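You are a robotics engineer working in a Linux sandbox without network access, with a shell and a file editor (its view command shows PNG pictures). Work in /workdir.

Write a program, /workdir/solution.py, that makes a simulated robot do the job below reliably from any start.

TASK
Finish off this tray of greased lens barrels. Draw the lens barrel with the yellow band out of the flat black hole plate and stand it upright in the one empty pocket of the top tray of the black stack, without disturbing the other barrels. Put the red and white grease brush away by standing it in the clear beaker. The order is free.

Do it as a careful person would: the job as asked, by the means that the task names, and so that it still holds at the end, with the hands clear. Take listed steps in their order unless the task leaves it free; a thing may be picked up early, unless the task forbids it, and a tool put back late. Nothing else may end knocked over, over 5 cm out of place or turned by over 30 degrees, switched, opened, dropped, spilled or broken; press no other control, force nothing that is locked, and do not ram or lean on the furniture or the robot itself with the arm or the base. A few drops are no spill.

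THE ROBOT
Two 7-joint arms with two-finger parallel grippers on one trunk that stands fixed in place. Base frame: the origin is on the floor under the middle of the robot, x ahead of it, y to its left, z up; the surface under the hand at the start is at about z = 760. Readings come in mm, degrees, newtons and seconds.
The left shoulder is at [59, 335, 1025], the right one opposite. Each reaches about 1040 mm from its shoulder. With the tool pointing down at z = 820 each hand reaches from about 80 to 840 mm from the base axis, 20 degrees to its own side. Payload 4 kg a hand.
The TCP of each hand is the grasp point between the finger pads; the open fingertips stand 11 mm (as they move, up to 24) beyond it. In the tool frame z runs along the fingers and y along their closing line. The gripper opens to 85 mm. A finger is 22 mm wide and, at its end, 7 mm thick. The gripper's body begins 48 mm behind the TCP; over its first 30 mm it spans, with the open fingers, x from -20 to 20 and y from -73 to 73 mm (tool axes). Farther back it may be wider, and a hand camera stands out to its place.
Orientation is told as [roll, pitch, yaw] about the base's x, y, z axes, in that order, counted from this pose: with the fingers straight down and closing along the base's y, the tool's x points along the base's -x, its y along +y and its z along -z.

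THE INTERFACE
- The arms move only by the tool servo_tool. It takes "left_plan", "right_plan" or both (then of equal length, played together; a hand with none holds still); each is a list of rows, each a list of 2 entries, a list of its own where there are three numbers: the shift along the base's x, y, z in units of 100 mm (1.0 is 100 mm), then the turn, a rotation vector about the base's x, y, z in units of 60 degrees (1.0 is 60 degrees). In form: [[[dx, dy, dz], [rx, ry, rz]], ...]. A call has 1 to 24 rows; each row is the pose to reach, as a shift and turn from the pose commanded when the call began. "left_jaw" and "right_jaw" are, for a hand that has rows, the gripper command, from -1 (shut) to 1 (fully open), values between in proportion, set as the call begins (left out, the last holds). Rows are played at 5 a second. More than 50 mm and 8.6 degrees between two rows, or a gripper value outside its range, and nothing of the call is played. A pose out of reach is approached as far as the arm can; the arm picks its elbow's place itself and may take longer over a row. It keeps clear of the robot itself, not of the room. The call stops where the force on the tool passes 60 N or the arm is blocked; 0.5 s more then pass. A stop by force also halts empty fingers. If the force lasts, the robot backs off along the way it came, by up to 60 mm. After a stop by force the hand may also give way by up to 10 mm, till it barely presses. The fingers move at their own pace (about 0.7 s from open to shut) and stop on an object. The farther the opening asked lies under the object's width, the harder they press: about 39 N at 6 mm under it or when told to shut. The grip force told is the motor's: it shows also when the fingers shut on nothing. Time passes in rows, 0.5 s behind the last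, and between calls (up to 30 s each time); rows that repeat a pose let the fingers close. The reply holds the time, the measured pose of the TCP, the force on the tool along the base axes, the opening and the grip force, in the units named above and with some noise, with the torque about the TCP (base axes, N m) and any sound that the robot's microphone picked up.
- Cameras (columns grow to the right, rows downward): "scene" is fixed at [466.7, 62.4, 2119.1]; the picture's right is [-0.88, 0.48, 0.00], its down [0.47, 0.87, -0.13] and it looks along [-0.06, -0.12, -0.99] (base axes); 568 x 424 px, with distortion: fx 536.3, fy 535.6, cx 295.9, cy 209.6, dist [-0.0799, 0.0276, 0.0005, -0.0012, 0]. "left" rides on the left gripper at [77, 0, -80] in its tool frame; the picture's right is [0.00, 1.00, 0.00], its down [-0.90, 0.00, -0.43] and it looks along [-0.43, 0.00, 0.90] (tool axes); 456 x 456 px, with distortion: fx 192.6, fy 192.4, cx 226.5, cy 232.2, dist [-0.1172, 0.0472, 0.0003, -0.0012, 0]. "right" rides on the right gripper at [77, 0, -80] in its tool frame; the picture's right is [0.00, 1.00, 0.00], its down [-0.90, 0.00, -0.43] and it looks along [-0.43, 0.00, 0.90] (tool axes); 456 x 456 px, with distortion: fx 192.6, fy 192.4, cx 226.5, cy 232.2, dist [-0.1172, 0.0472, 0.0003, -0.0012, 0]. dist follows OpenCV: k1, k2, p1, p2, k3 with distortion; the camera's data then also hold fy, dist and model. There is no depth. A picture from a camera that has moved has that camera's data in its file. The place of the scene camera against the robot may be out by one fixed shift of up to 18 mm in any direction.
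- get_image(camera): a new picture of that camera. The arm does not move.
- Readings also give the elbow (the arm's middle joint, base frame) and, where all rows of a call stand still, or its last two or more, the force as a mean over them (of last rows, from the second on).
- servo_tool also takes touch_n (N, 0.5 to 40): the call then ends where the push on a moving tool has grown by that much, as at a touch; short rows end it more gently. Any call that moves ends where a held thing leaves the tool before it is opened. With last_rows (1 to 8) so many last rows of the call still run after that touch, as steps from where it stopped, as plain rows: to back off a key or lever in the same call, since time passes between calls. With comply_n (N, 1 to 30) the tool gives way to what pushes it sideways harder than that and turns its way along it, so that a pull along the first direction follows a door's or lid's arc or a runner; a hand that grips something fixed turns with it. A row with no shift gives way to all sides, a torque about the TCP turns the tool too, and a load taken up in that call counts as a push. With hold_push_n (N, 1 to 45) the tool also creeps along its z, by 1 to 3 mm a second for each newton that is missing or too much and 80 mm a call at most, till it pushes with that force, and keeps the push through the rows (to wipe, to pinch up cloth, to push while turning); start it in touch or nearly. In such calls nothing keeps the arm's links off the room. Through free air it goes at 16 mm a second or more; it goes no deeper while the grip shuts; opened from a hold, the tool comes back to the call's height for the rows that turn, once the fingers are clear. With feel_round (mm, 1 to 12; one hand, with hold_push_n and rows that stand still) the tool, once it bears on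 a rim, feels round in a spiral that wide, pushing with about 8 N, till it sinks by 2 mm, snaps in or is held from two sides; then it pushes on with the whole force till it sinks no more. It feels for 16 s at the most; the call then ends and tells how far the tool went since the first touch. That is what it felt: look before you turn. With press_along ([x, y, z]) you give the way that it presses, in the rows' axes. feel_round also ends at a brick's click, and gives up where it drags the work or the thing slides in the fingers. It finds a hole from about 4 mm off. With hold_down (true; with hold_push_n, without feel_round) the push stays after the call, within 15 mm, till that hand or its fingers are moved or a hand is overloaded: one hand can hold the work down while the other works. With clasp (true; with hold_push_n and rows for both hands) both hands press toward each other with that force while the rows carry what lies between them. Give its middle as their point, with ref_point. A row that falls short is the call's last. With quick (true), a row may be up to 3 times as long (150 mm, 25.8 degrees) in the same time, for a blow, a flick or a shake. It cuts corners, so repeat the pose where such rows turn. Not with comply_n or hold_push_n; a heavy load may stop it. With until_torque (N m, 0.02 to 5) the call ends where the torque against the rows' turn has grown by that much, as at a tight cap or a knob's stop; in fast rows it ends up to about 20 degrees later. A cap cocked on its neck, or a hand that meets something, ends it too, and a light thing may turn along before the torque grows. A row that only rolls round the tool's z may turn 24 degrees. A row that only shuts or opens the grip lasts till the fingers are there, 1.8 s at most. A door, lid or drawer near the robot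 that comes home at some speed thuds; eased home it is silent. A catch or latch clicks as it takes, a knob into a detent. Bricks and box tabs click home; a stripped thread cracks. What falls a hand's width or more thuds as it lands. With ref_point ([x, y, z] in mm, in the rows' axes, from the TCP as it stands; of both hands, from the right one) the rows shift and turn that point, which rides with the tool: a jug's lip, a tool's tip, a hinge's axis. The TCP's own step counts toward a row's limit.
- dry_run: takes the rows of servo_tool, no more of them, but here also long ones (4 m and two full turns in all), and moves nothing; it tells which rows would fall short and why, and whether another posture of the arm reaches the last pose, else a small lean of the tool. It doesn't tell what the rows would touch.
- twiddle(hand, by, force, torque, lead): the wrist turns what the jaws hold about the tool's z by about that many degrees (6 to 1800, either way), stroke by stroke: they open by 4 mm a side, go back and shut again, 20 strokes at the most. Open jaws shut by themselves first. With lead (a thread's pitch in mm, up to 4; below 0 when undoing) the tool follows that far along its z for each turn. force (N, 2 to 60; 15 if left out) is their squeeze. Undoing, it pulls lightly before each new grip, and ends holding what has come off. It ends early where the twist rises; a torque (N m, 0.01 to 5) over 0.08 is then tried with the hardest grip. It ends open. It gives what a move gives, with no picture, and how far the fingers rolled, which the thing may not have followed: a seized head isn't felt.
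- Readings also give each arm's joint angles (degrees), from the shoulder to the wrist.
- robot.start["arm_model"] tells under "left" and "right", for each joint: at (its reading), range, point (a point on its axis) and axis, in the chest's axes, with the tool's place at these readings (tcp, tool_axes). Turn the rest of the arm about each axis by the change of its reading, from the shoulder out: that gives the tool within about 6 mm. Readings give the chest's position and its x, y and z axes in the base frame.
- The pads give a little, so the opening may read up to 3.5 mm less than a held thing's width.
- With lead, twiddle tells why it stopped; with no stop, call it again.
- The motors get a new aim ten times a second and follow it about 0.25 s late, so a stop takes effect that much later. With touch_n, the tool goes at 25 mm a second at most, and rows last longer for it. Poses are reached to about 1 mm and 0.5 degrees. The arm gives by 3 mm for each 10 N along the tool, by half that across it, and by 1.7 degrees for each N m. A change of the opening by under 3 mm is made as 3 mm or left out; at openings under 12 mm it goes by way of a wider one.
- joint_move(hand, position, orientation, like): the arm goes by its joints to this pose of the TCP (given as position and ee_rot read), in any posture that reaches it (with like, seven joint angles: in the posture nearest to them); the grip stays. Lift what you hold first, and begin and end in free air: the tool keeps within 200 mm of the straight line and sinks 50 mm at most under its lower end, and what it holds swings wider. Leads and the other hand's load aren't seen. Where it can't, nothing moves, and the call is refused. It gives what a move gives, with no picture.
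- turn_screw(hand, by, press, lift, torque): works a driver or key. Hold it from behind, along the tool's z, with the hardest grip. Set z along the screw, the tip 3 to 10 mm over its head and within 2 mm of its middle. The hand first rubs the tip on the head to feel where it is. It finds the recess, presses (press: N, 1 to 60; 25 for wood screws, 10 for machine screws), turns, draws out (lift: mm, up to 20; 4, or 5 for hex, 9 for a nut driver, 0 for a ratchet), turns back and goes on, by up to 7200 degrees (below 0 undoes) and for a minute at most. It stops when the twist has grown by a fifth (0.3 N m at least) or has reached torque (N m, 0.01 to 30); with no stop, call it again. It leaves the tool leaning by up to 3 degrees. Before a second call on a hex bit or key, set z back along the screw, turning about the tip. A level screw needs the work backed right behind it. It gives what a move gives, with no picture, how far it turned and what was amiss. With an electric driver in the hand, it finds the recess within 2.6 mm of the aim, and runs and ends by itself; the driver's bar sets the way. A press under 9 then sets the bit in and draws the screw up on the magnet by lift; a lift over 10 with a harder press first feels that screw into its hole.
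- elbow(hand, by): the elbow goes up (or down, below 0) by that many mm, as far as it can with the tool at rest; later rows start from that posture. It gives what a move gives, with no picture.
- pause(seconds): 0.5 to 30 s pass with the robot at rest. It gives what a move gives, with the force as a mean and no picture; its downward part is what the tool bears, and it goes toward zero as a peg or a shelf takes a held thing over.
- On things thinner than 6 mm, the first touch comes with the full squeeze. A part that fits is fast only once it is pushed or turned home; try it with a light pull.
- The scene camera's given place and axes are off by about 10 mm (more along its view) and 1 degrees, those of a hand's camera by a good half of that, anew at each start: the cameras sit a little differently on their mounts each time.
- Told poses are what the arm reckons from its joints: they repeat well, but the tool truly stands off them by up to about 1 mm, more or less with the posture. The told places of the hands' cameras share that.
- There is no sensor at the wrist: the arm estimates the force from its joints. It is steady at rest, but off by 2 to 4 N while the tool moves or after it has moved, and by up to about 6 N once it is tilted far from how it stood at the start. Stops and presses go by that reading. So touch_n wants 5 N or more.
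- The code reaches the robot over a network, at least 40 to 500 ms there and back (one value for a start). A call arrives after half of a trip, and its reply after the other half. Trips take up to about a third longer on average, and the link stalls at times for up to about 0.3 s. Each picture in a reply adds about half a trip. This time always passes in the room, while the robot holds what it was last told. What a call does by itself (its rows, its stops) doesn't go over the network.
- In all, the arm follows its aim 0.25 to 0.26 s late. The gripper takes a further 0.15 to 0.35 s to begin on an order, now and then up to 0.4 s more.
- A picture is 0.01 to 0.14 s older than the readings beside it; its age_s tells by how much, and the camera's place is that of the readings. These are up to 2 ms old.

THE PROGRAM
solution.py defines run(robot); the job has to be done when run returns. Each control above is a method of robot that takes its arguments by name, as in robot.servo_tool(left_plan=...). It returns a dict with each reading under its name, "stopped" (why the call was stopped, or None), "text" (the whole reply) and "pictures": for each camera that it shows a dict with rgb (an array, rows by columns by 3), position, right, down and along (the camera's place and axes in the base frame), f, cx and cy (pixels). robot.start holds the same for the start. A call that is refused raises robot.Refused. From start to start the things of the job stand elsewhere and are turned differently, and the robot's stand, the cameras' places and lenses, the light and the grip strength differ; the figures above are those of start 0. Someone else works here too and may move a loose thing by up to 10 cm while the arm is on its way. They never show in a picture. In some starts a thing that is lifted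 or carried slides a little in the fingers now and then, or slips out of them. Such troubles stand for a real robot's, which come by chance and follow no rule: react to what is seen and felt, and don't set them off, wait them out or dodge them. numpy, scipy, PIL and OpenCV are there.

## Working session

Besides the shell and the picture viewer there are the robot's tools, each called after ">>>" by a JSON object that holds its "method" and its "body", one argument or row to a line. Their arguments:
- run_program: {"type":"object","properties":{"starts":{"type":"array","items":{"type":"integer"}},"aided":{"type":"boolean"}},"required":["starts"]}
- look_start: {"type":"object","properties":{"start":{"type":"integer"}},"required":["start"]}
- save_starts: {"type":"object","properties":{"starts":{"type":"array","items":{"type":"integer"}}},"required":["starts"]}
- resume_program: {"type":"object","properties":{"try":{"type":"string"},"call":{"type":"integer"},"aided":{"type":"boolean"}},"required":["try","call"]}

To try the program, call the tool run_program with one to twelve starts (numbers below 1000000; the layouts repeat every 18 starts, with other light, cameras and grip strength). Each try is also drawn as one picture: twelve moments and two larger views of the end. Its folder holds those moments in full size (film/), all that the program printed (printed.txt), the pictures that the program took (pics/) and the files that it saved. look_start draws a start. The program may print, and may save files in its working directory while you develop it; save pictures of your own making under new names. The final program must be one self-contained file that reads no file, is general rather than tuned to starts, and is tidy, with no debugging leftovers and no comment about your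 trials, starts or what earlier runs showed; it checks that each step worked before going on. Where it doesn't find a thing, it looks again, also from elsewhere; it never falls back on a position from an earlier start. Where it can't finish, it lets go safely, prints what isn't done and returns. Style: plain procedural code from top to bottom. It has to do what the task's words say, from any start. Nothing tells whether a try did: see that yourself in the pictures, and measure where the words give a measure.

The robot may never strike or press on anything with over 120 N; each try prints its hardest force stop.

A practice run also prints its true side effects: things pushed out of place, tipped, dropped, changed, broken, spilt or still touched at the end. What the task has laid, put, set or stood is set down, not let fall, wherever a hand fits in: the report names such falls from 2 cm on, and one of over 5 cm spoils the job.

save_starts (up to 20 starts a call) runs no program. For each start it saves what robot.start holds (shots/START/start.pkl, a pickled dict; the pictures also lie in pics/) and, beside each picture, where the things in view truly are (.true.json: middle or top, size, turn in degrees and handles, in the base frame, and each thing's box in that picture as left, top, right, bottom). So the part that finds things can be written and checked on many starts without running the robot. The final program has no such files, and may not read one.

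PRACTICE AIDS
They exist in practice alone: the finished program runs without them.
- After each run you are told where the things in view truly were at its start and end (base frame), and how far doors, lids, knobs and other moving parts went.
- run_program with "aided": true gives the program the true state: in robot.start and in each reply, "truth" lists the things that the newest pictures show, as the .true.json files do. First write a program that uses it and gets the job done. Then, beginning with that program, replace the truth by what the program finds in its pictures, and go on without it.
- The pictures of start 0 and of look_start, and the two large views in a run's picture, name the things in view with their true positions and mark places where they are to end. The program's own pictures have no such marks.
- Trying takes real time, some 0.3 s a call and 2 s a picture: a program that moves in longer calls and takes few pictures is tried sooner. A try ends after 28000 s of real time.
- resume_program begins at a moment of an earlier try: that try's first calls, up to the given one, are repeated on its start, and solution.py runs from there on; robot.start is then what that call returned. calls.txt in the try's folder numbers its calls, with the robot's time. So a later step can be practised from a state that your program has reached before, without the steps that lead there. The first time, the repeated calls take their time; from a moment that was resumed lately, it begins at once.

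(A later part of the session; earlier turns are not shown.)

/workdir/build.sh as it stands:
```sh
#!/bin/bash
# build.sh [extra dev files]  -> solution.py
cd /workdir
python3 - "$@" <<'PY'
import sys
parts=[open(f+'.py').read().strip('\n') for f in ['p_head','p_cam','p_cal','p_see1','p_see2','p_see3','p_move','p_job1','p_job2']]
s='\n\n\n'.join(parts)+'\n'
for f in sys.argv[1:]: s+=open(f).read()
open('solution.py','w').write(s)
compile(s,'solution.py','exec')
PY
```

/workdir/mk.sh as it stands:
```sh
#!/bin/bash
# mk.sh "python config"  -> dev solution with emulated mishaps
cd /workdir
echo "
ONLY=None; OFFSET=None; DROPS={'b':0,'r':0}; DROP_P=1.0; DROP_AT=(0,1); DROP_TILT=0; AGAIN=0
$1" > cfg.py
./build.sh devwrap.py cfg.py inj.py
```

```bash
cd /workdir && cat p_see1.py p_see2.py p_see3.py
```

```text
# ---------------------------------------------------------------- Finding the barrel

def barrel_surface():
    """Even samples of a barrel about its middle, axis z: colour, level, weight, points, normals, area."""
    parts = []
    for colour, level, weight, low, high, radius, count in [
            ("yellow", 0.5, 2.0, 2.0, 12.0, 12.6, 170),
            ("dark", 0.53, 0.8, 12.5, 17.5, 10.7, 60),
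            ("dark", 0.43, 1.0, -16.0, 1.0, 10.0, 90),
            ("glass", 0.31, 1.4, 16.3, 16.3, 10.3, 110),
            ("glass", 0.22, 1.4, -18.0, -18.0, 8.0, 60)]:
        share = (np.arange(count) + 0.5) / count
        out = heading(137.508 * np.arange(count))
        if high > low:
            points = radius * out + np.outer(low + share * (high - low), UP)
            normals, area = out, 2 * radius * (high - low)
        else:
            points = radius * np.sqrt(share)[:, None] * out + high * UP
            normals, area = np.tile(np.sign(high) * UP, (count, 1)), radius ** 2
        parts.append((colour, level, weight, points, normals, area / count / 100))
    return parts


BARREL_SURFACE = barrel_surface()


def barrel_match(cams, centres, axes):
    """For each pose: how well the barrel's parts show their colours, and how much of each is seen."""
    axes = unit(axes)
    side = unit(np.cross(axes, [0.58, 0.57, -0.58]))
    frames = np.stack([side, np.cross(axes, side), axes], 1)
    shown = np.zeros((len(centres), len(BARREL_SURFACE)))
    area = shown + 1e-9
    for cam in cams:
        sight = np.einsum("nab,nb->na", frames, unit(cam["place"] - centres))
        for i, (colour, _, _, points, normals, patch) in enumerate(BARREL_SURFACE):
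            facing = np.maximum(sight @ normals.T, 0) * patch
            shown[:, i] += (facing * sample(cam, colour, centres[:, None] + points @ frames)).sum(1)
            area[:, i] += facing.sum(1)
    return shown / area, area / len(cams)


def barrel_score(cams, centres, axes):
    shown, area = barrel_match(cams, centres, axes)
    level, weight = np.array([part[1:3] for part in BARREL_SURFACE]).T
    return ((shown - level) * weight * area).sum(1)


def blobs(mask):
    """The pixels of each patch of a mask, above the fingers."""
    count, labels = cv2.connectedComponents(mask[:FINGER_ROW + 10].astype(np.uint8))
    found = [np.argwhere(labels == i)[:, ::-1].astype(float) for i in range(1, count)]
    return [pixels for pixels in found if len(pixels) >= 6]


def meet(cam_a, rays_a, cam_b, rays_b):
    """Where pairs of rays come nearest to each other, and by how much they miss."""
    gap, cos = cam_b["place"] - cam_a["place"], (rays_a * rays_b).sum(-1)
    on_a, on_b = rays_a @ gap, rays_b @ gap
    sin2 = np.maximum(1 - cos ** 2, 1e-4)
    a = cam_a["place"] + rays_a * ((on_a - cos * on_b) / sin2)[..., None]
    b = cam_b["place"] + rays_b * ((cos * on_a - on_b) / sin2)[..., None]
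    return (a + b) / 2, np.linalg.norm(a - b, axis=-1)


def yellow_patches(cam):
    """The ray to each yellow patch beside something dark, and the patch's size at a distance of 1."""
    beside_dark = cv2.dilate(cam["dark"], np.ones((7, 7))) > 0.15
    for pixels in blobs(cv2.blur(cam["yellow"], (2, 2)) > 0.5):
        if pixels[:, 1].max() < FINGER_ROW + 8 and beside_dark[tuple(pixels.T[::-1].astype(int))].mean() > 0.4:
            ray = rays(cam, pixels.mean(0))[0]
            yield ray, 2 * np.linalg.norm(rays(cam, pixels) - ray, axis=1).max()


def band_sights(cams):
    """Sets of pictures that agree on a yellow patch no larger than the band, each with its ray to the patch."""
    sights = [(cam, ray, size) for cam in cams for ray, size in yellow_patches(cam) if size < 0.3]
    groups = set()
    for one, other in combinations(sights, 2):
        spot, miss = meet(*one[:2], *other[:2])
        if miss < 14 and one[1] @ other[1] < 0.98 and TABLE - 30 < spot[2] < TRAY_TOP + 55:
            groups.add(tuple(i for i, (cam, ray, size) in enumerate(sights)
                             if np.linalg.norm(np.cross(spot - cam["place"], ray)) < 18
                             and size * np.linalg.norm(spot - cam["place"]) < 36))
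    return [zip(*[sights[i][:2] for i in group]) for group in sorted(groups) if len(group) >= 2]


def barrel_middles(cams, band_rays, axes):
    """For each axis, where the barrel is if the rays hit the near side of its band."""
    across = [np.eye(3) - np.outer(ray, ray) for ray in band_rays]
    aims = [(cam["place"] + 10 * unit(ray - (axes @ ray)[:, None] * axes)) @ plane
            for cam, ray, plane in zip(cams, band_rays, across)]
    return sum(aims) @ np.linalg.pinv(sum(across)) - BAND_MIDDLE * axes


def shows_barrel(cams, centre, axis):
    band, collar, body, _, _ = barrel_match(cams, centre[None], axis[None])[0][0]
    lowest = centre[2] - BARREL_HALF * abs(axis[2]) - BARREL_RADIUS * np.hypot(*axis[:2])
    return band > 0.3 and collar + body > 0.2 and lowest > TABLE - 8


def fit_barrel(cams, centre, axis, shift, turn):
    """The pose near the given one that suits the pictures best: middle, axis, score."""
    best, score = best_fit(lambda q: barrel_score(cams, q[:, :3] - BAND_MIDDLE * unit(q[:, 3:]), q[:, 3:]),
                           np.r_[centre + BAND_MIDDLE * axis, axis], np.r_[np.ones(3) * shift, np.ones(3) * turn], 12)
    return best[:3] - BAND_MIDDLE * unit(best[3:]), unit(best[3:]), score


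def is_standing(axis):
    return abs(axis[2]) > 0.82


def find_barrel(cams):
    """The banded barrel's middle and its axis toward the lens, however it stands or lies; None if not seen."""
    axes = np.vstack([UP, -UP, heading(np.arange(0, 360, 30))])
    found = []
    for seeing, band_rays in band_sights(cams):
        centres = barrel_middles(seeing, band_rays, axes)
        for k in {0, 1, *np.argsort(-barrel_score(seeing, centres, axes))[:3]}:
            centre, axis, score = fit_barrel(seeing, centres[k], axes[k], 3.5, 0.2)
            if score * len(seeing) > 0.7 and shows_barrel(seeing, centre, axis):
                found.append((score * len(seeing), centre, axis, seeing))
    if not found:
        return None
    _, centre, axis, seeing = max(found, key=lambda f: f[0])
    centre, axis, _ = fit_barrel(seeing, centre, axis, 2.5, 0.1)
    if is_standing(axis):
        return fit_barrel(seeing, centre, UP * np.sign(axis[2]), 1.5, 0)[0], axis
    if abs(axis[2]) < 0.2:
        return fit_barrel(seeing, centre, unit(axis * [1, 1, 0]), 1.5, np.array([0.08, 0.08, 0]))[:2]
    return centre, axis
# ---------------------------------------------------------------- Finding the tray, the beaker and free places

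# Level rings to look for: height, colour map, radius, kind and the contrast that counts as faint.
MAT_LENS = (MAT + 35, "glass", 11.4, "light disc", 0.015)
TRAY_LENS = (TRAY_TOP + 17, "light", 11.3, "light disc", 0.03)
POCKET = (TRAY_TOP, "light", 13.7, "dark disc", 0.015)
RIM = (BEAKER_RIM, "light", BEAKER_RADIUS, "dark line", 0.004)


def ring_votes(cams, ring, centre, half, step):
    """How well the pictures show a level ring about each point of a square, and those points."""
    level, colour, radius, kind, faint = ring
    edge = int(radius / step) + 3
    x, y = np.mgrid[-edge:edge + 1, -edge:edge + 1] * step
    line = np.maximum(1 - np.abs(np.hypot(x, y) - radius) / step, 0)
    line /= line.sum()
    angle = np.arctan2(y, x) * (2 if kind == "dark line" else 1)
    votes = count = 0
    for cam in cams:
        flat, seen, points = plan_view(cam, colour, at_height(centre, level), (int(half / step) + edge) * step, step)
        a, b = np.gradient(cv2.GaussianBlur(flat, (0, 0), 1.2 / step), step)
        if kind == "dark line":
            (xx, xy), yy = np.gradient(a, step), np.gradient(b, step, axis=1)
            a, b = (xx - yy) * (xx + yy > 0), 2 * xy * (xx + yy > 0)
        weight = seen * (-1 if kind == "light disc" else 1) / (np.hypot(a, b) + faint)
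        votes = votes + cv2.filter2D(a * weight, -1, line * np.cos(angle))
        votes = votes + cv2.filter2D(b * weight, -1, line * np.sin(angle))
        count = count + cv2.filter2D(seen * 1.0, -1, line)
    inner = np.s_[edge:-edge, edge:-edge]
    return votes[inner] / np.maximum(count[inner], 0.85 * min(len(cams), 2)), points[inner]


def find_rings(cams, ring, least, half=360):
    """The middles of all such rings below the cameras, the clearest first."""
    votes, points = ring_votes(cams, ring, np.mean([cam["place"] for cam in cams], 0), half, 1.25)
    peaks = (votes >= cv2.dilate(votes, np.ones((19, 19)))) & (votes > least)
    return points[peaks][np.argsort(-votes[peaks])]


def measure_ring(cams, ring, near):
    """The exact middle of the ring near a point, and how clear it is."""
    votes, points = ring_votes(cams, ring, near, 6.0, 0.4)
    weight = np.maximum(votes - votes.max() + 0.08, 0)
    return (points * weight[..., None]).sum((0, 1)) / weight.sum(), votes.max()


def on_grid(tops, pocket):
    """The pocket's middle as the rows and columns of the barrels give it, which is more exact than its faint rim."""
    offsets = (tops - pocket)[:, :2]
    x, y = offsets[np.argmin(apart(tops, pocket))]
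    steps = offsets @ np.linalg.inv([[x, y], [-y, x]])
    regular = np.abs(steps - steps.round()).max(1) < 0.3
    shift = np.linalg.lstsq(np.insert(steps[regular].round(), 0, 1, axis=1), offsets[regular], rcond=None)[0][0]
    return pocket + np.r_[shift, 0] if np.linalg.norm(shift) < 4 else pocket


def find_tray(cams):
    """The empty pocket and the lens tops of the barrels round it; None if not seen."""
    tops = find_rings(cams, TRAY_LENS, 0.5)
    for pocket in find_rings(cams, POCKET, 0.68):
        away = apart(tops, pocket)
        if (away < 100).sum() >= 4 and away.min() > 35:
            tops = np.array([measure_ring(cams, TRAY_LENS, top)[0] for top in tops[away < 280]])
            return {"pocket": on_grid(tops, measure_ring(cams, POCKET, pocket)[0]), "tops": tops}
    return None


def find_beaker(cams):
    """The middle of the beaker's rim; None if not seen."""
    rims = find_rings(cams, RIM, 0.4)
    return measure_ring(cams, RIM, rims[0])[0] if len(rims) else None


def bare_mat(cams, near):
    """Points of the mat where nothing stands, and how much room there is round each."""
    plans = [plan_view(cam, "red", at_height(near, MAT), 560, 4.0) for cam in cams]
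    bare = np.any([(flat > 0.2) & seen for flat, seen, _ in plans], 0)
    room = 4.0 * cv2.distanceTransform(np.pad(bare, 1).astype(np.uint8), cv2.DIST_L2, 5)[1:-1:4, 1:-1:4]
    return plans[0][2][::4, ::4][room > 14], room[room > 14]


def bare_spots(cams, near, shoulder):
    """Places to set a barrel down on the mat; roomy and near ones first, and those where the wrist isn't cramped."""
    spots, room = bare_mat(cams, near)
    reach = apart(spots, shoulder)
    order = np.argsort(apart(spots, near) - 8 * np.minimum(room, 56) + 4 * np.maximum(530 - reach, 0))
    good = (room > 32) & (reach < 620)
    return spots[order[good[order]]]
# ---------------------------------------------------------------- Finding the brush

# Stretches of the brush from its handle's tip: colour map, from, to, weight on the brush, weight beside it.
BRUSH_STRIPES = [("red", 2, 8, 1.5, -1.5), ("red", 11, 91, -0.3, 0.0), ("white", 11, 91, 0.28, -0.1),
                 ("red", 94, 148, 1.0, -1.0), ("red", 86, 92, -1.0, 0.0), ("red", 150, 158, -1.0, 0.0),
                 ("yellow", 193, 209, 1.0, -1.0), ("yellow", 184, 191, -0.6, 0.0)]
BRUSH_LENGTH, RED_MIDDLE = 210.0, 122.0


def brush_match(cams, middles, axes):
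    """For each pose: the colour of each stretch on the brush and beside it."""
    axes = unit(axes)
    shown = np.zeros((2, len(middles), len(BRUSH_STRIPES)))
    for cam in cams:
        side = unit(np.cross(axes, cam["place"] - middles))
        for i, (colour, first, last, _, _) in enumerate(BRUSH_STRIPES):
            line = middles[:, None] + np.linspace(first, last, 12)[:, None] * axes[:, None] - RED_MIDDLE * axes[:, None]
            across = [sample(cam, colour, line + off * side[:, None]).mean(1) for off in (-2, 0, 2, -7, 7)]
            shown[:, :, i] += np.mean(across[:3], 0), np.mean(across[3:], 0)
    return shown / len(cams)


def brush_score(cams, middles, axes):
    first, last, on, beside = np.array([stripe[1:] for stripe in BRUSH_STRIPES]).T
    shown = brush_match(cams, middles, axes)
    return (shown[0] * on + shown[1] * beside) @ (last - first + 8) / 100


def shows_brush(cam, middle, axis):
    on, beside = brush_match([cam], middle[None], axis[None])[:, 0]
    return on[3] > 0.2 and on[3] - beside[3] > 0.06 and on[1] < 0.6 * on[3] and (on[2] > 0.4 or on[6] > 0.4)


def fit_brush(cams, middle, axis, shift, turn):
    """The pose near the given one that suits the pictures best: middle of the red part, axis, score."""
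    best, score = best_fit(lambda q: brush_score(cams, q[:, :3], q[:, 3:]),
                           np.r_[middle, axis], np.r_[np.ones(3) * shift, np.ones(3) * turn], 12)
    return best[:3], unit(best[3:]), score


def brush_foot(brush):
    """The tip of the handle."""
    return brush[0] - RED_MIDDLE * brush[1]


def red_streaks(cam):
    """The rays to both ends of each thin red streak in the picture."""
    ridge = cv2.morphologyEx(cv2.GaussianBlur(cam["red"], (0, 0), 0.7), cv2.MORPH_TOPHAT, np.ones((13, 13)))
    streaks = []
    for pixels in blobs((ridge > 0.07) & (ridge > 0.45 * cv2.dilate(ridge, np.ones((7, 7)))) & (cam["red"] > 0.22)):
        mean = pixels.mean(0)
        _, spread, ways = np.linalg.svd(pixels - mean, full_matrices=False)
        reach = (pixels - mean) @ ways[0]
        if spread[0] > 2.5 * spread[1] and np.ptp(reach) > 10:
            streaks.append(rays(cam, mean + np.outer([reach.min(), reach.max()], ways[0])))
    return streaks


def brush_guesses(cams):
    """Poses that the brush's red part may have, the likeliest first: level on the bench, or where two streaks meet."""
    streaks = [(cam, ends) for cam in cams for ends in red_streaks(cam)]
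    lines = [cam["place"] + ends * (MAT - cam["place"][2]) / ends[:, 2:] for cam, ends in streaks]
    for ((cam_a, ends_a), (cam_b, ends_b)), order in product(combinations(streaks, 2), (1, -1)):
        met, miss = meet(cam_a, ends_a, cam_b, ends_b[::order])
        if cam_a is not cam_b and miss.max() < 7 and TABLE - 15 < met[:, 2].mean() < 950:
            lines.append(met)
    guesses = [((a + b) / 2, unit(b - a)) for a, b in lines if 40 < np.linalg.norm(b - a) < 72]
    scores = [brush_score(cams, np.array([middle, middle]), np.array([line, -line])).max() for middle, line in guesses]
    return [guesses[i] for i in np.argsort(scores)[::-1]]


def find_brush(cams):
    """The middle of the brush's red part and its axis toward the bristles, however it lies; None if not seen."""
    found = []
    for near, line in brush_guesses(cams)[:6]:
        fits = [fit_brush(cams, near, way * line, 2.5, 0.06) for way in (1, -1)]
        middle, axis, score = max(fits, key=lambda fit: fit[2])
        lowest = brush_foot((middle, axis))[2] + min(BRUSH_LENGTH * axis[2], 0)
        if score > 0.22 and lowest > TABLE - 12 and sum(shows_brush(cam, middle, axis) for cam in cams) >= 2:
            found.append((score, middle, axis))
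    return max(found, key=lambda f: f[0])[1:] if found else None
```

```bash
cd /workdir && cat cfg.py; cat inj.py | head -60; ./mk.sh "ONLY='brush'; DROPS={'b':0,'r':1}; DROP_AT=(0,1)"; tail -3 solution.py
```

```text
ONLY=None; OFFSET=None; DROPS={'b':0,'r':0}; DROP_P=1.0; DROP_AT=(0,1); DROP_TILT=0; AGAIN=0
ONLY='brush'; DROPS={'b':0,'r':1}; DROP_AT=(0.05,1.0); DROP_P=0.55; AGAIN=1

# ---- dev: emulated mishaps
import os as _os
_RNG = np.random.default_rng(int.from_bytes(_os.urandom(4), 'little'))
_N = {'b': 0, 'r': 0}
if ONLY == 'barrel': stand_brush = lambda *a: None
if ONLY == 'brush': seat_barrel = lambda *a: None
if OFFSET:
    _ft = find_tray
    def find_tray(cams):
        t = _ft(cams)
        if t and not _N.get('off'):
            off = _RNG.uniform(*OFFSET) * heading(_RNG.uniform(0, 360)); t['pocket'] = t['pocket'] + off; print('offset', off[:2]); _N['off'] = 1
        return t
def _inject(s, h, k):
    ctx = _CTX[-1] if _CTX else ''
    key = 'b' if h == 'left' else 'r'
    if ctx not in {'b': ['carry_barrel'] + ['lower_barrel'] * AGAIN, 'r': ['lower_brush'] if AGAIN == 2 else ['carry_brush'] + ['lower_brush'] * AGAIN}[key] or _ST[h + '_grasp_force'] < 5 or _ST[h + '_finger_gap'] < 4: return None
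    rows = k[h + '_plan']
    if _N[key] >= DROPS[key] or len(rows) < 4 or _RNG.random() > DROP_P: return None
    _N[key] += 1
    n = len(rows) - 1
    i = int(np.clip(_RNG.uniform(*DROP_AT) * n, 1, n - 1))
    A = np.array(rows)
    s.r.servo_tool(**{h + '_plan': A[:i].tolist()})
    R0 = Rotation.from_rotvec(A[i - 1, 1] * 60, degrees=True)
    rest = [[(r[0] - A[i - 1, 0]).tolist(), ((Rotation.from_rotvec(r[1] * 60, degrees=True) * R0.inv()).as_rotvec(degrees=True) / 60).tolist()] for r in A[i:i + 3]]
    if key == 'b' and DROP_TILT:
        t = _RNG.uniform(0.6, 1) * DROP_TILT * heading(_RNG.uniform(0, 360)); m = int(np.linalg.norm(t) / 8) + 1
        s.r.servo_tool(**{h + '_plan': [[[0, 0, 0], (t * (j + 1) / m / 60).tolist()] for j in range(m)]})
        rest = [[r[0], [0, 0, 0]] for r in rest]
    r = s.r.servo_tool(**{h + '_plan': rest, h + '_jaw': (_ST[h + '_finger_gap'] + 10) / 42.5 - 1})
    r = s.r.servo_tool(**{h + '_plan': [[[0, 0, 0], [0, 0, 0]]], h + '_jaw': -1}); _take(r)
    name = 'sample lens barrel' if key == 'b' else 'grease brush'
    _log('   DROP', i, n)
    print('%.0f drop at' % r['time_s'], np.array(r[h + '_position']).round(), '->', _at(name), _T[name].get('yaw'), _T[name].get('tilt'))
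    r['stopped'] = 'emulated: the held thing left the tool'
    return r
_pb = plan_barrel
def plan_barrel(arm, centre, axis, *a):
    g = _pb(arm, centre, axis, *a); n = 'sample lens barrel'
    print('%.0f' % _ST['time_s'], 'true', _at(n), _T[n].get('tilt'), 'err', (centre - _at(n)).round(), 'tilt %.0f' % np.degrees(np.arccos(axis[2])), g and (g['take'][3:5].round().tolist(), g['lean'], round(g['pitch']), g['place'].round().tolist(), g['yaw'], g['opening'], round(g['height'])))
    return g
_tkb = take_brush
def take_brush(arm, brush, style):
    n = 'grease brush'; v = _tkb(arm, brush, style)
    print('%.0f' % _ST['time_s'], 'brush', brush[0].round(), '%.0f %.0f' % (bearing(brush[1]), np.degrees(np.arcsin(brush[1][2]))), list(style.values()), v and v[0].round())
    return v
    n = 'grease brush'; v = _tkb(arm, brush, style)
    print('%.0f' % _ST['time_s'], 'brush', brush[0].round(), '%.0f %.0f' % (bearing(brush[1]), np.degrees(np.arcsin(brush[1][2]))), list(style.values()), v and v[0].round())
    return v
```

```bash
cd /workdir && ./mk.sh "ONLY='brush'; DROPS={'b':0,'r':1}; DROP_AT=(0.05,1.0); DROP_P=0.55; AGAIN=1" && echo built
```

```text
built
```

>>> {"method": "run_program", "body": {
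  "starts": [7009,7011,7012,7013,7014,7015],
  "aided": true
}}

```text
start 7009: the program ran to its end; ended at 103 s after 52 calls; force stops 0; side effects: none; picture: runs/041_start7009/film.png
truly, at the start (base frame, mm): sample lens barrel middle [534.0, 94.0, 790.0], turned -90.0 degrees; front right pocket top [538.0, 217.0, 854.0], turned -77.0 degrees; grease brush middle [484.0, -161.0, 764.0], turned 65.0 degrees; beaker top [873.0, -122.0, 764.0], turned -146.0 degrees; lens barrel middle [528.0, 261.0, 872.0], turned -90.0 degrees; lens barrel middle [518.0, 305.0, 872.0], turned -90.0 degrees; lens barrel middle [508.0, 349.0, 872.0], turned -90.0 degrees; lens barrel middle [583.0, 228.0, 872.0], turned -90.0 degrees; lens barrel middle [573.0, 272.0, 872.0], turned -90.0 degrees; lens barrel middle [563.0, 316.0, 872.0], turned -90.0 degrees; lens barrel middle [553.0, 359.0, 872.0], turned -90.0 degrees; lens barrel middle [628.0, 238.0, 872.0], turned -90.0 degrees; lens barrel middle [618.0, 282.0, 872.0], turned -90.0 degrees; lens barrel middle [608.0, 326.0, 872.0], turned -90.0 degrees; folded white wipe middle [457.0, -91.0, 765.0], its own corners [[461.0, -29.0, 761.0], [454.0, -29.0, 762.0], [450.0, -31.0, 763.0], [461.0, -33.0, 764.0]], 28% lying open; top blister tray middle [612.0, 304.0, 862.0], turned -77.0 degrees
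truly, at the end (base frame, mm): sample lens barrel middle [534.0, 94.0, 790.0], turned -90.0 degrees; front right pocket top [538.0, 217.0, 854.0], turned -77.0 degrees; grease brush middle [897.0, -106.0, 853.0], turned 28.0 degrees; beaker top [873.0, -122.0, 764.0], turned -146.0 degrees; lens barrel middle [508.0, 349.0, 872.0], turned -90.0 degrees; lens barrel middle [553.0, 359.0, 872.0], turned -90.0 degrees; lens barrel middle [518.0, 305.0, 872.0], turned -90.0 degrees; lens barrel middle [563.0, 316.0, 872.0], turned -90.0 degrees; lens barrel middle [598.0, 370.0, 872.0], turned -90.0 degrees; lens barrel middle [528.0, 261.0, 872.0], turned -90.0 degrees; lens barrel middle [608.0, 326.0, 872.0], turned -90.0 degrees; lens barrel middle [573.0, 272.0, 872.0], turned -90.0 degrees; clear tray cover middle [519.0, -559.0, 858.0], turned -100.0 degrees; greased lens barrel middle [642.0, 380.0, 872.0], turned -136.0 degrees; clear tray cover middle [519.0, -559.0, 850.0], turned -100.0 degrees; top blister tray middle [612.0, 304.0, 862.0], turned -77.0 degrees
truly, parts that move: bench scale tare button slides from 0 (shut) to 2 (open) mm: -0 at the start, -0 to -0 on the way, -0 at the end
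58 brush [ 491. -146.  764.] 65 0 [122, 0, 1, True] [-0.  0. 21.]
69 drop at [ 883. -111.  877.] -> [ 901. -103.  853.] 29.0 57
69 ['lower_brush'] emulated: the held thing left the tool
70 ['stand_brush'] stopped in row 1 (right hand): the held thing left the tool; the commanded pose 
73 ['stand_brush'] right short
t 103 pics 18 takes 0/1 pokes 0

start 7011: the program ran to its end; ended at 167 s after 79 calls; force stops 0; side effects: none; picture: runs/041_start7011/film.png
truly, at the start (base frame, mm): sample lens barrel middle [484.0, -6.0, 790.0], turned -90.0 degrees; front right pocket top [488.0, 117.0, 854.0], turned -77.0 degrees; grease brush middle [434.0, -261.0, 764.0], turned 65.0 degrees; beaker top [750.0, -220.0, 764.0], turned -90.0 degrees; lens barrel middle [478.0, 161.0, 872.0], turned -90.0 degrees; lens barrel middle [533.0, 128.0, 872.0], turned -90.0 degrees; lens barrel middle [523.0, 172.0, 872.0], turned -90.0 degrees; lens barrel middle [468.0, 205.0, 872.0], turned -90.0 degrees; lens barrel middle [578.0, 138.0, 872.0], turned -90.0 degrees; lens barrel middle [513.0, 215.0, 872.0], turned -90.0 degrees; lens barrel middle [568.0, 182.0, 872.0], turned -90.0 degrees; lens barrel middle [458.0, 249.0, 872.0], turned -90.0 degrees; top blister tray middle [562.0, 203.0, 862.0], turned -77.0 degrees; greased lens barrel middle [622.0, 148.0, 872.0], turned -137.0 degrees; lens barrel middle [558.0, 226.0, 872.0], turned -90.0 degrees; lens barrel middle [503.0, 259.0, 872.0], turned -90.0 degrees
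truly, at the end (base frame, mm): sample lens barrel middle [484.0, -6.0, 790.0], turned -90.0 degrees; front right pocket top [488.0, 117.0, 854.0], turned -77.0 degrees; grease brush middle [774.0, -208.0, 855.0], turned 19.0 degrees; beaker top [750.0, -220.0, 764.0], turned -90.0 degrees; lens barrel middle [503.0, 259.0, 872.0], turned -90.0 degrees; lens barrel middle [458.0, 249.0, 872.0], turned -90.0 degrees; lens barrel middle [548.0, 270.0, 872.0], turned -90.0 degrees; greased lens barrel middle [592.0, 280.0, 872.0], turned -136.0 degrees; lens barrel middle [513.0, 215.0, 872.0], turned -90.0 degrees; lens barrel middle [468.0, 205.0, 872.0], turned -90.0 degrees; lens barrel middle [558.0, 226.0, 872.0], turned -90.0 degrees; black mesh dust cover middle [461.0, -422.0, 793.0], its own corners [[396.0, -379.0, 762.0], [359.0, -484.0, 762.0], [556.0, -520.0, 766.0], [555.0, -329.0, 762.0]], 67% lying open; greased lens barrel middle [637.0, 290.0, 872.0], turned 154.0 degrees; greased lens barrel middle [602.0, 236.0, 872.0], turned -128.0 degrees; top blister tray middle [562.0, 203.0, 862.0], turned -77.0 degrees; lens barrel middle [523.0, 172.0, 872.0], turned -90.0 degrees
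truly, parts that move: loupe case lid turns from 0 (shut) to 100 (open) degrees: -0 at the start, -0 to -0 on the way, -0 at the end
62 brush [ 442. -246.  764.] 65 0 [122, 0, 1, True] [-0.  0. 21.]
66 drop at [ 442. -247. 1000.] -> [ 434. -260.  764.] 65.0 0
66 ['carry_brush'] emulated: the held thing left the tool
116 brush [ 441. -245.  764.] 65 -0 [122, 0, 1, True] [-0. -1. 22.]
t 167 pics 27 takes 0/2 pokes 0

start 7012: the program ran to its end; ended at 168 s after 79 calls; force stops 0; side effects: none; picture: runs/041_start7012/film.png
truly, at the start (base frame, mm): sample lens barrel middle [484.0, 44.0, 790.0], turned -90.0 degrees; front right pocket top [488.0, 167.0, 854.0], turned -77.0 degrees; grease brush middle [434.0, -211.0, 764.0], turned 65.0 degrees; beaker top [750.0, -170.0, 764.0], turned -90.0 degrees; lens barrel middle [478.0, 211.0, 872.0], turned -90.0 degrees; lens barrel middle [468.0, 255.0, 872.0], turned -90.0 degrees; lens barrel middle [533.0, 178.0, 872.0], turned -90.0 degrees; folded white wipe middle [407.0, -141.0, 765.0], its own corners [[411.0, -79.0, 761.0], [404.0, -79.0, 762.0], [400.0, -81.0, 763.0], [411.0, -83.0, 764.0]], 28% lying open; lens barrel middle [523.0, 222.0, 872.0], turned -90.0 degrees; lens barrel middle [458.0, 299.0, 872.0], turned -90.0 degrees; grease dish middle [527.0, -186.0, 773.0], turned -90.0 degrees; black mesh dust cover middle [462.0, -371.0, 794.0], its own corners [[397.0, -328.0, 762.0], [358.0, -426.0, 763.0], [556.0, -469.0, 765.0], [554.0, -278.0, 762.0]], 65% lying open; lens barrel middle [513.0, 266.0, 872.0], turned -90.0 degrees; white wrapping paper middle [547.0, -180.0, 768.0], its own corners [[510.0, -48.0, 788.0], [412.0, -227.0, 760.0], [582.0, -310.0, 772.0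], [675.0, -141.0, 781.0]], 96% lying open; lens barrel middle [578.0, 188.0, 872.0], turned -90.0 degrees; lens barrel middle [568.0, 232.0, 872.0], turned -90.0 degrees
truly, at the end (base frame, mm): sample lens barrel middle [484.0, 44.0, 790.0], turned -90.0 degrees; front right pocket top [488.0, 167.0, 854.0], turned -77.0 degrees; grease brush middle [773.0, -156.0, 855.0], turned 22.0 degrees; beaker top [750.0, -170.0, 764.0], turned -90.0 degrees; lens barrel middle [458.0, 299.0, 872.0], turned -90.0 degrees; lens barrel middle [503.0, 309.0, 872.0], turned -90.0 degrees; lens barrel middle [548.0, 320.0, 872.0], turned -90.0 degrees; lens barrel middle [468.0, 255.0, 872.0], turned -90.0 degrees; lens barrel middle [513.0, 266.0, 872.0], turned -90.0 degrees; greased lens barrel middle [592.0, 330.0, 872.0], turned -136.0 degrees; lens barrel middle [558.0, 276.0, 872.0], turned -90.0 degrees; greased lens barrel middle [602.0, 286.0, 872.0], turned -128.0 degrees; lens barrel middle [478.0, 211.0, 872.0], turned -90.0 degrees; lens barrel middle [523.0, 222.0, 872.0], turned -90.0 degrees; greased lens barrel middle [637.0, 340.0, 872.0], turned 155.0 degrees; top blister tray middle [562.0, 254.0, 862.0], turned -77.0 degrees
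truly, parts that move: loupe case lid turns from 0 (shut) to 100 (open) degrees: -0 at the start, -0 to -0 on the way, -0 at the end
61 brush [ 441. -197.  766.] 65 0 [122, 0, 1, True] [-0.  0. 19.]
70 drop at [ 720. -175. 1000.] -> [ 662. -121.  772.] 85.0 174
70 ['lower_brush'] emulated: the held thing left the tool
120 brush [ 663. -104.  773.] 85 5 [122, 0, 1, True] [-0. -0. 14.]
137 ['stand_brush'] right short
t 168 pics 27 takes 0/2 pokes 0

start 7013: the program ran to its end; ended at 103 s after 52 calls; force stops 0; side effects: none; picture: runs/041_start7013/film.png
truly, at the start (base frame, mm): sample lens barrel middle [534.0, 94.0, 790.0], turned -90.0 degrees; front right pocket top [538.0, 217.0, 854.0], turned -77.0 degrees; grease brush middle [484.0, -161.0, 764.0], turned 65.0 degrees; beaker top [800.0, -120.0, 764.0], turned -90.0 degrees; lens barrel middle [528.0, 261.0, 872.0], turned -90.0 degrees; lens barrel middle [518.0, 305.0, 872.0], turned -90.0 degrees; lens barrel middle [583.0, 228.0, 872.0], turned -90.0 degrees; lens barrel middle [573.0, 272.0, 872.0], turned -90.0 degrees; lens barrel middle [508.0, 349.0, 872.0], turned -90.0 degrees; lens barrel middle [563.0, 315.0, 872.0], turned -90.0 degrees; lens barrel middle [553.0, 359.0, 872.0], turned -90.0 degrees; lens barrel middle [628.0, 238.0, 872.0], turned -90.0 degrees; lens barrel middle [618.0, 282.0, 872.0], turned -90.0 degrees; lens barrel middle [608.0, 326.0, 872.0], turned -90.0 degrees; top blister tray middle [612.0, 303.0, 862.0], turned -77.0 degrees; lens barrel middle [484.0, 128.0, 790.0], turned -150.0 degrees
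truly, at the end (base frame, mm): sample lens barrel middle [534.0, 94.0, 790.0], turned -90.0 degrees; front right pocket top [538.0, 217.0, 854.0], turned -77.0 degrees; grease brush middle [823.0, -106.0, 854.0], turned 31.0 degrees; beaker top [800.0, -120.0, 764.0], turned -90.0 degrees; lens barrel middle [508.0, 349.0, 872.0], turned -90.0 degrees; lens barrel middle [553.0, 359.0, 872.0], turned -90.0 degrees; lens barrel middle [518.0, 305.0, 872.0], turned -90.0 degrees; lens barrel middle [563.0, 315.0, 872.0], turned -90.0 degrees; lens barrel middle [598.0, 370.0, 872.0], turned -90.0 degrees; lens barrel middle [528.0, 261.0, 872.0], turned -90.0 degrees; lens barrel middle [608.0, 326.0, 872.0], turned -90.0 degrees; lens barrel middle [573.0, 272.0, 872.0], turned -90.0 degrees; clear tray cover middle [519.0, -559.0, 858.0], turned -100.0 degrees; greased lens barrel middle [642.0, 380.0, 872.0], turned -136.0 degrees; clear tray cover middle [519.0, -559.0, 850.0], turned -100.0 degrees; top blister tray middle [612.0, 303.0, 862.0], turned -77.0 degrees
58 brush [ 491. -147.  765.] 65 -0 [122, 0, 1, True] [-0.  0. 21.]
68 drop at [ 810. -110.  882.] -> [ 825. -105.  854.] 31.0 56
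68 ['lower_brush'] emulated: the held thing left the tool
73 ['stand_brush'] right short
t 103 pics 18 takes 0/1 pokes 0

start 7014: the program ran to its end; ended at 104 s after 50 calls; force stops 0; side effects: none; picture: runs/041_start7014/film.png
truly, at the start (base frame, mm): sample lens barrel middle [534.0, 44.0, 790.0], turned -90.0 degrees; front right pocket top [538.0, 167.0, 854.0], turned -77.0 degrees; grease brush middle [484.0, -211.0, 764.0], turned 65.0 degrees; beaker top [858.0, -118.0, 764.0], turned -77.0 degrees; lens barrel middle [528.0, 211.0, 872.0], turned -90.0 degrees; lens barrel middle [518.0, 255.0, 872.0], turned -90.0 degrees; lens barrel middle [583.0, 178.0, 872.0], turned -90.0 degrees; lens barrel middle [573.0, 222.0, 872.0], turned -90.0 degrees; lens barrel middle [508.0, 299.0, 872.0], turned -90.0 degrees; lens barrel middle [563.0, 266.0, 872.0], turned -90.0 degrees; lens barrel middle [553.0, 309.0, 872.0], turned -90.0 degrees; lens barrel middle [628.0, 188.0, 872.0], turned -90.0 degrees; lens barrel middle [618.0, 232.0, 872.0], turned -90.0 degrees; lens barrel middle [608.0, 276.0, 872.0], turned -90.0 degrees; top blister tray middle [612.0, 254.0, 862.0], turned -77.0 degrees; lens barrel middle [484.0, 78.0, 790.0], turned -150.0 degrees
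truly, at the end (base frame, mm): sample lens barrel middle [534.0, 44.0, 790.0], turned -90.0 degrees; front right pocket top [538.0, 167.0, 854.0], turned -77.0 degrees; grease brush middle [880.0, -104.0, 855.0], turned 25.0 degrees; beaker top [858.0, -118.0, 764.0], turned -77.0 degrees; lens barrel middle [508.0, 299.0, 872.0], turned -90.0 degrees; lens barrel middle [553.0, 309.0, 872.0], turned -90.0 degrees; lens barrel middle [518.0, 255.0, 872.0], turned -90.0 degrees; lens barrel middle [563.0, 266.0, 872.0], turned -90.0 degrees; lens barrel middle [608.0, 276.0, 872.0], turned -90.0 degrees; lens barrel middle [528.0, 211.0, 872.0], turned -90.0 degrees; lens barrel middle [573.0, 222.0, 872.0], turned -90.0 degrees; black mesh dust cover middle [511.0, -372.0, 793.0], its own corners [[446.0, -328.0, 762.0], [409.0, -434.0, 762.0], [606.0, -470.0, 765.0], [605.0, -279.0, 762.0]], 66% lying open; clear tray cover middle [519.0, -609.0, 858.0], turned -100.0 degrees; top blister tray middle [612.0, 254.0, 862.0], turned -77.0 degrees; greased lens barrel middle [652.0, 286.0, 872.0], turned -128.0 degrees; lens barrel middle [618.0, 232.0, 872.0], turned -90.0 degrees
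truly, parts that move: bench scale tare button slides from 0 (shut) to 2 (open) mm: -0 at the start, -0 to -0 on the way, -0 at the end
62 brush [ 491. -197.  765.] 65 0 [122, 0, 1, True] [-1. -1. 21.]
77 ['stand_brush'] right short
t 104 pics 18 takes 0/1 pokes 0

start 7015: the program ran to its end; ended at 102 s after 52 calls; force stops 0; side effects: none; picture: runs/041_start7015/film.png
truly, at the start (base frame, mm): sample lens barrel middle [534.0, -6.0, 790.0], turned -90.0 degrees; front right pocket top [538.0, 117.0, 854.0], turned -77.0 degrees; grease brush middle [484.0, -261.0, 764.0], turned 65.0 degrees; beaker top [800.0, -220.0, 764.0], turned -90.0 degrees; lens barrel middle [528.0, 161.0, 872.0], turned -90.0 degrees; lens barrel middle [518.0, 205.0, 872.0], turned -90.0 degrees; lens barrel middle [508.0, 249.0, 872.0], turned -90.0 degrees; lens barrel middle [573.0, 172.0, 872.0], turned -90.0 degrees; lens barrel middle [563.0, 215.0, 872.0], turned -90.0 degrees; lens barrel middle [583.0, 128.0, 872.0], turned -90.0 degrees; lens barrel middle [553.0, 259.0, 872.0], turned -90.0 degrees; lens barrel middle [618.0, 182.0, 872.0], turned -90.0 degrees; lens barrel middle [608.0, 226.0, 872.0], turned -90.0 degrees; lens barrel middle [628.0, 138.0, 872.0], turned -90.0 degrees; top blister tray middle [612.0, 203.0, 862.0], turned -77.0 degrees; lens barrel middle [598.0, 270.0, 872.0], turned -90.0 degrees
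truly, at the end (base frame, mm): sample lens barrel middle [534.0, -6.0, 790.0], turned -90.0 degrees; front right pocket top [538.0, 117.0, 854.0], turned -77.0 degrees; grease brush middle [824.0, -207.0, 855.0], turned 19.0 degrees; beaker top [800.0, -220.0, 764.0], turned -90.0 degrees; lens barrel middle [508.0, 249.0, 872.0], turned -90.0 degrees; lens barrel middle [553.0, 259.0, 872.0], turned -90.0 degrees; lens barrel middle [598.0, 270.0, 872.0], turned -90.0 degrees; lens barrel middle [518.0, 205.0, 872.0], turned -90.0 degrees; lens barrel middle [563.0, 215.0, 872.0], turned -90.0 degrees; black mesh dust cover middle [511.0, -422.0, 793.0], its own corners [[447.0, -378.0, 762.0], [409.0, -484.0, 762.0], [606.0, -520.0, 765.0], [604.0, -329.0, 762.0]], 66% lying open; greased lens barrel middle [642.0, 280.0, 872.0], turned -136.0 degrees; lens barrel middle [608.0, 226.0, 872.0], turned -90.0 degrees; lens barrel middle [528.0, 161.0, 872.0], turned -90.0 degrees; lens barrel middle [573.0, 172.0, 872.0], turned -90.0 degrees; greased lens barrel middle [652.0, 236.0, 872.0], turned -128.0 degrees; greased lens barrel middle [687.0, 290.0, 872.0], turned 154.0 degrees
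truly, parts that move: loupe case lid turns from 0 (shut) to 100 (open) degrees: -0 at the start, -0 to -0 on the way, -0 at the end
58 brush [ 491. -247.  765.] 65 0 [122, 0, 1, True] [-0. -0. 20.]
69 drop at [ 812. -213.  882.] -> [ 827. -206.  855.] 19.0 57
69 ['lower_brush'] emulated: the held thing left the tool
70 ['stand_brush'] stopped in row 1 (right hand): the held thing left the tool; the commanded pose 
t 102 pics 18 takes 0/1 pokes 0
```

```bash
cd /workdir && for s in 7009 7012 7013 7014; do echo == $s; grep -B2 -A2 "out of reach" runs/041_start$s/log.txt | cut -c1-220; done
```

```text
== 7009
  69.9    r 10 [ 882.2 -110.6  889.1] [   0.1   57.6 -154.7] gap 0.0 26.7 F [ 0.2  0.2 -0.9] [ -6  62 -34  72 -48  -7  79] stopped in row 1 (right hand): the held thing left the tool; the commanded pose is now the 
  69.9       T grease brush [897.0, -106.0, 853.0] 28.0 59
  73.0    r 5 [ 881.3 -111.  1033. ] [   0.    33.  -154.7] gap 0.0 26.3 F [-0.4  0.6 -0.1] [ 13  67  28   2 -34  78  13]  ['right hand out of reach, approached as far as the arm can: row 4 (row 4: joint 4 at its end (1 
  80.1   J r [ 450.2 -399.6 1100. ] [  0.2   0.1 -50. ] [-11  11  -1  84   0  85 140] 
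  83.0    r 11 [ 824.7 -236.   979.8] [  -0.3   38.2 -114.9] gap 0.0 26.3 F [-0.5  0.7  0. ] [ -8  64  -5  25 -32  80  74]  
== 7012
 133.4 > let_go
 133.4  = let_go  None cpu 0.00
 137.1    r 10 [ 699.8 -185.4 1042.4] [  -0.1    3.5 -156. ] gap 40.0 0.0 F [-0.7 -1.1  1.5] [   1   63  -88   25 -104 -110  175]  ['right hand out of reach, approached as far as the arm can: row 9 (row 9: joint 7 at its
 147.6   J r [ 449.7 -400.2 1100.6] [  0.1  -0.1 -50.1] [-16  12  -7  84   2  85 139] 
 150.4    r 11 [ 689.2 -291.7 1033.8] [  -0.1   37.8 -116.4] gap 40.0 0.0 F [ 1.1 -1.1  0.8] [-14  38  -1  67 -39  70  89]  
== 7013
  68.1 > let_go
  68.1  = let_go  None cpu 0.00
  72.6    r 10 [ 809.4 -111.2  999.8] [   0.    19.3 -153.7] gap 0.0 30.3 F [ 0.  -2.2  0.2] [ 16  63   8  13 -12  86  12]  ['right hand out of reach, approached as far as the arm can: row 7 (row 7: the arm is stretched;
  72.6       T grease brush [823.0, -106.0, 854.0] 31.0 58
  75.4    r 7 [ 576.3 -180.2 1050.3] [   0.    29.9 -153.6] gap 0.0 30.6 F [-0.2 -0.1  0.2] [ 15  13   4  99 -13  40  22]  
== 7014
  72.8 > let_go
  72.8  = let_go  None cpu 0.00
  76.8    r 10 [ 803.  -139.8 1016.6] [   0.    17.2 -155.6] gap 40.5 0.0 F [-0.8 -0.6 -0.2] [ 14  66  32   2 -35  96  11]  ['right hand out of reach, approached as far as the arm can: row 7 (row 7: joint 4 at its end (1
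  84.0   J r [ 449.9 -400.2 1100.4] [  0.   0. -50.] [-12  11  -2  84   0  85 140] 
  86.8    r 11 [ 801.  -241.5 1034. ] [   0.1   37.8 -114.8] gap 40.5 0.0 F [-0.9  0.5 -0.8] [ -8  57  -3  28 -33  82  73]  
```

```bash
cd /workdir && ./build.sh && mkdir -p old/v042 && cp p_*.py solution.py old/v042/ && wc -l solution.py && awk 'length>120' solution.py | wc -l && grep -n "open(\|pickle\|truth\|print(" solution.py; python3 -m pyflakes solution.py 2>/dev/null
```

```text
1083 solution.py
0
1082:            print(f"Not done: {undone}; {trouble}.")
```

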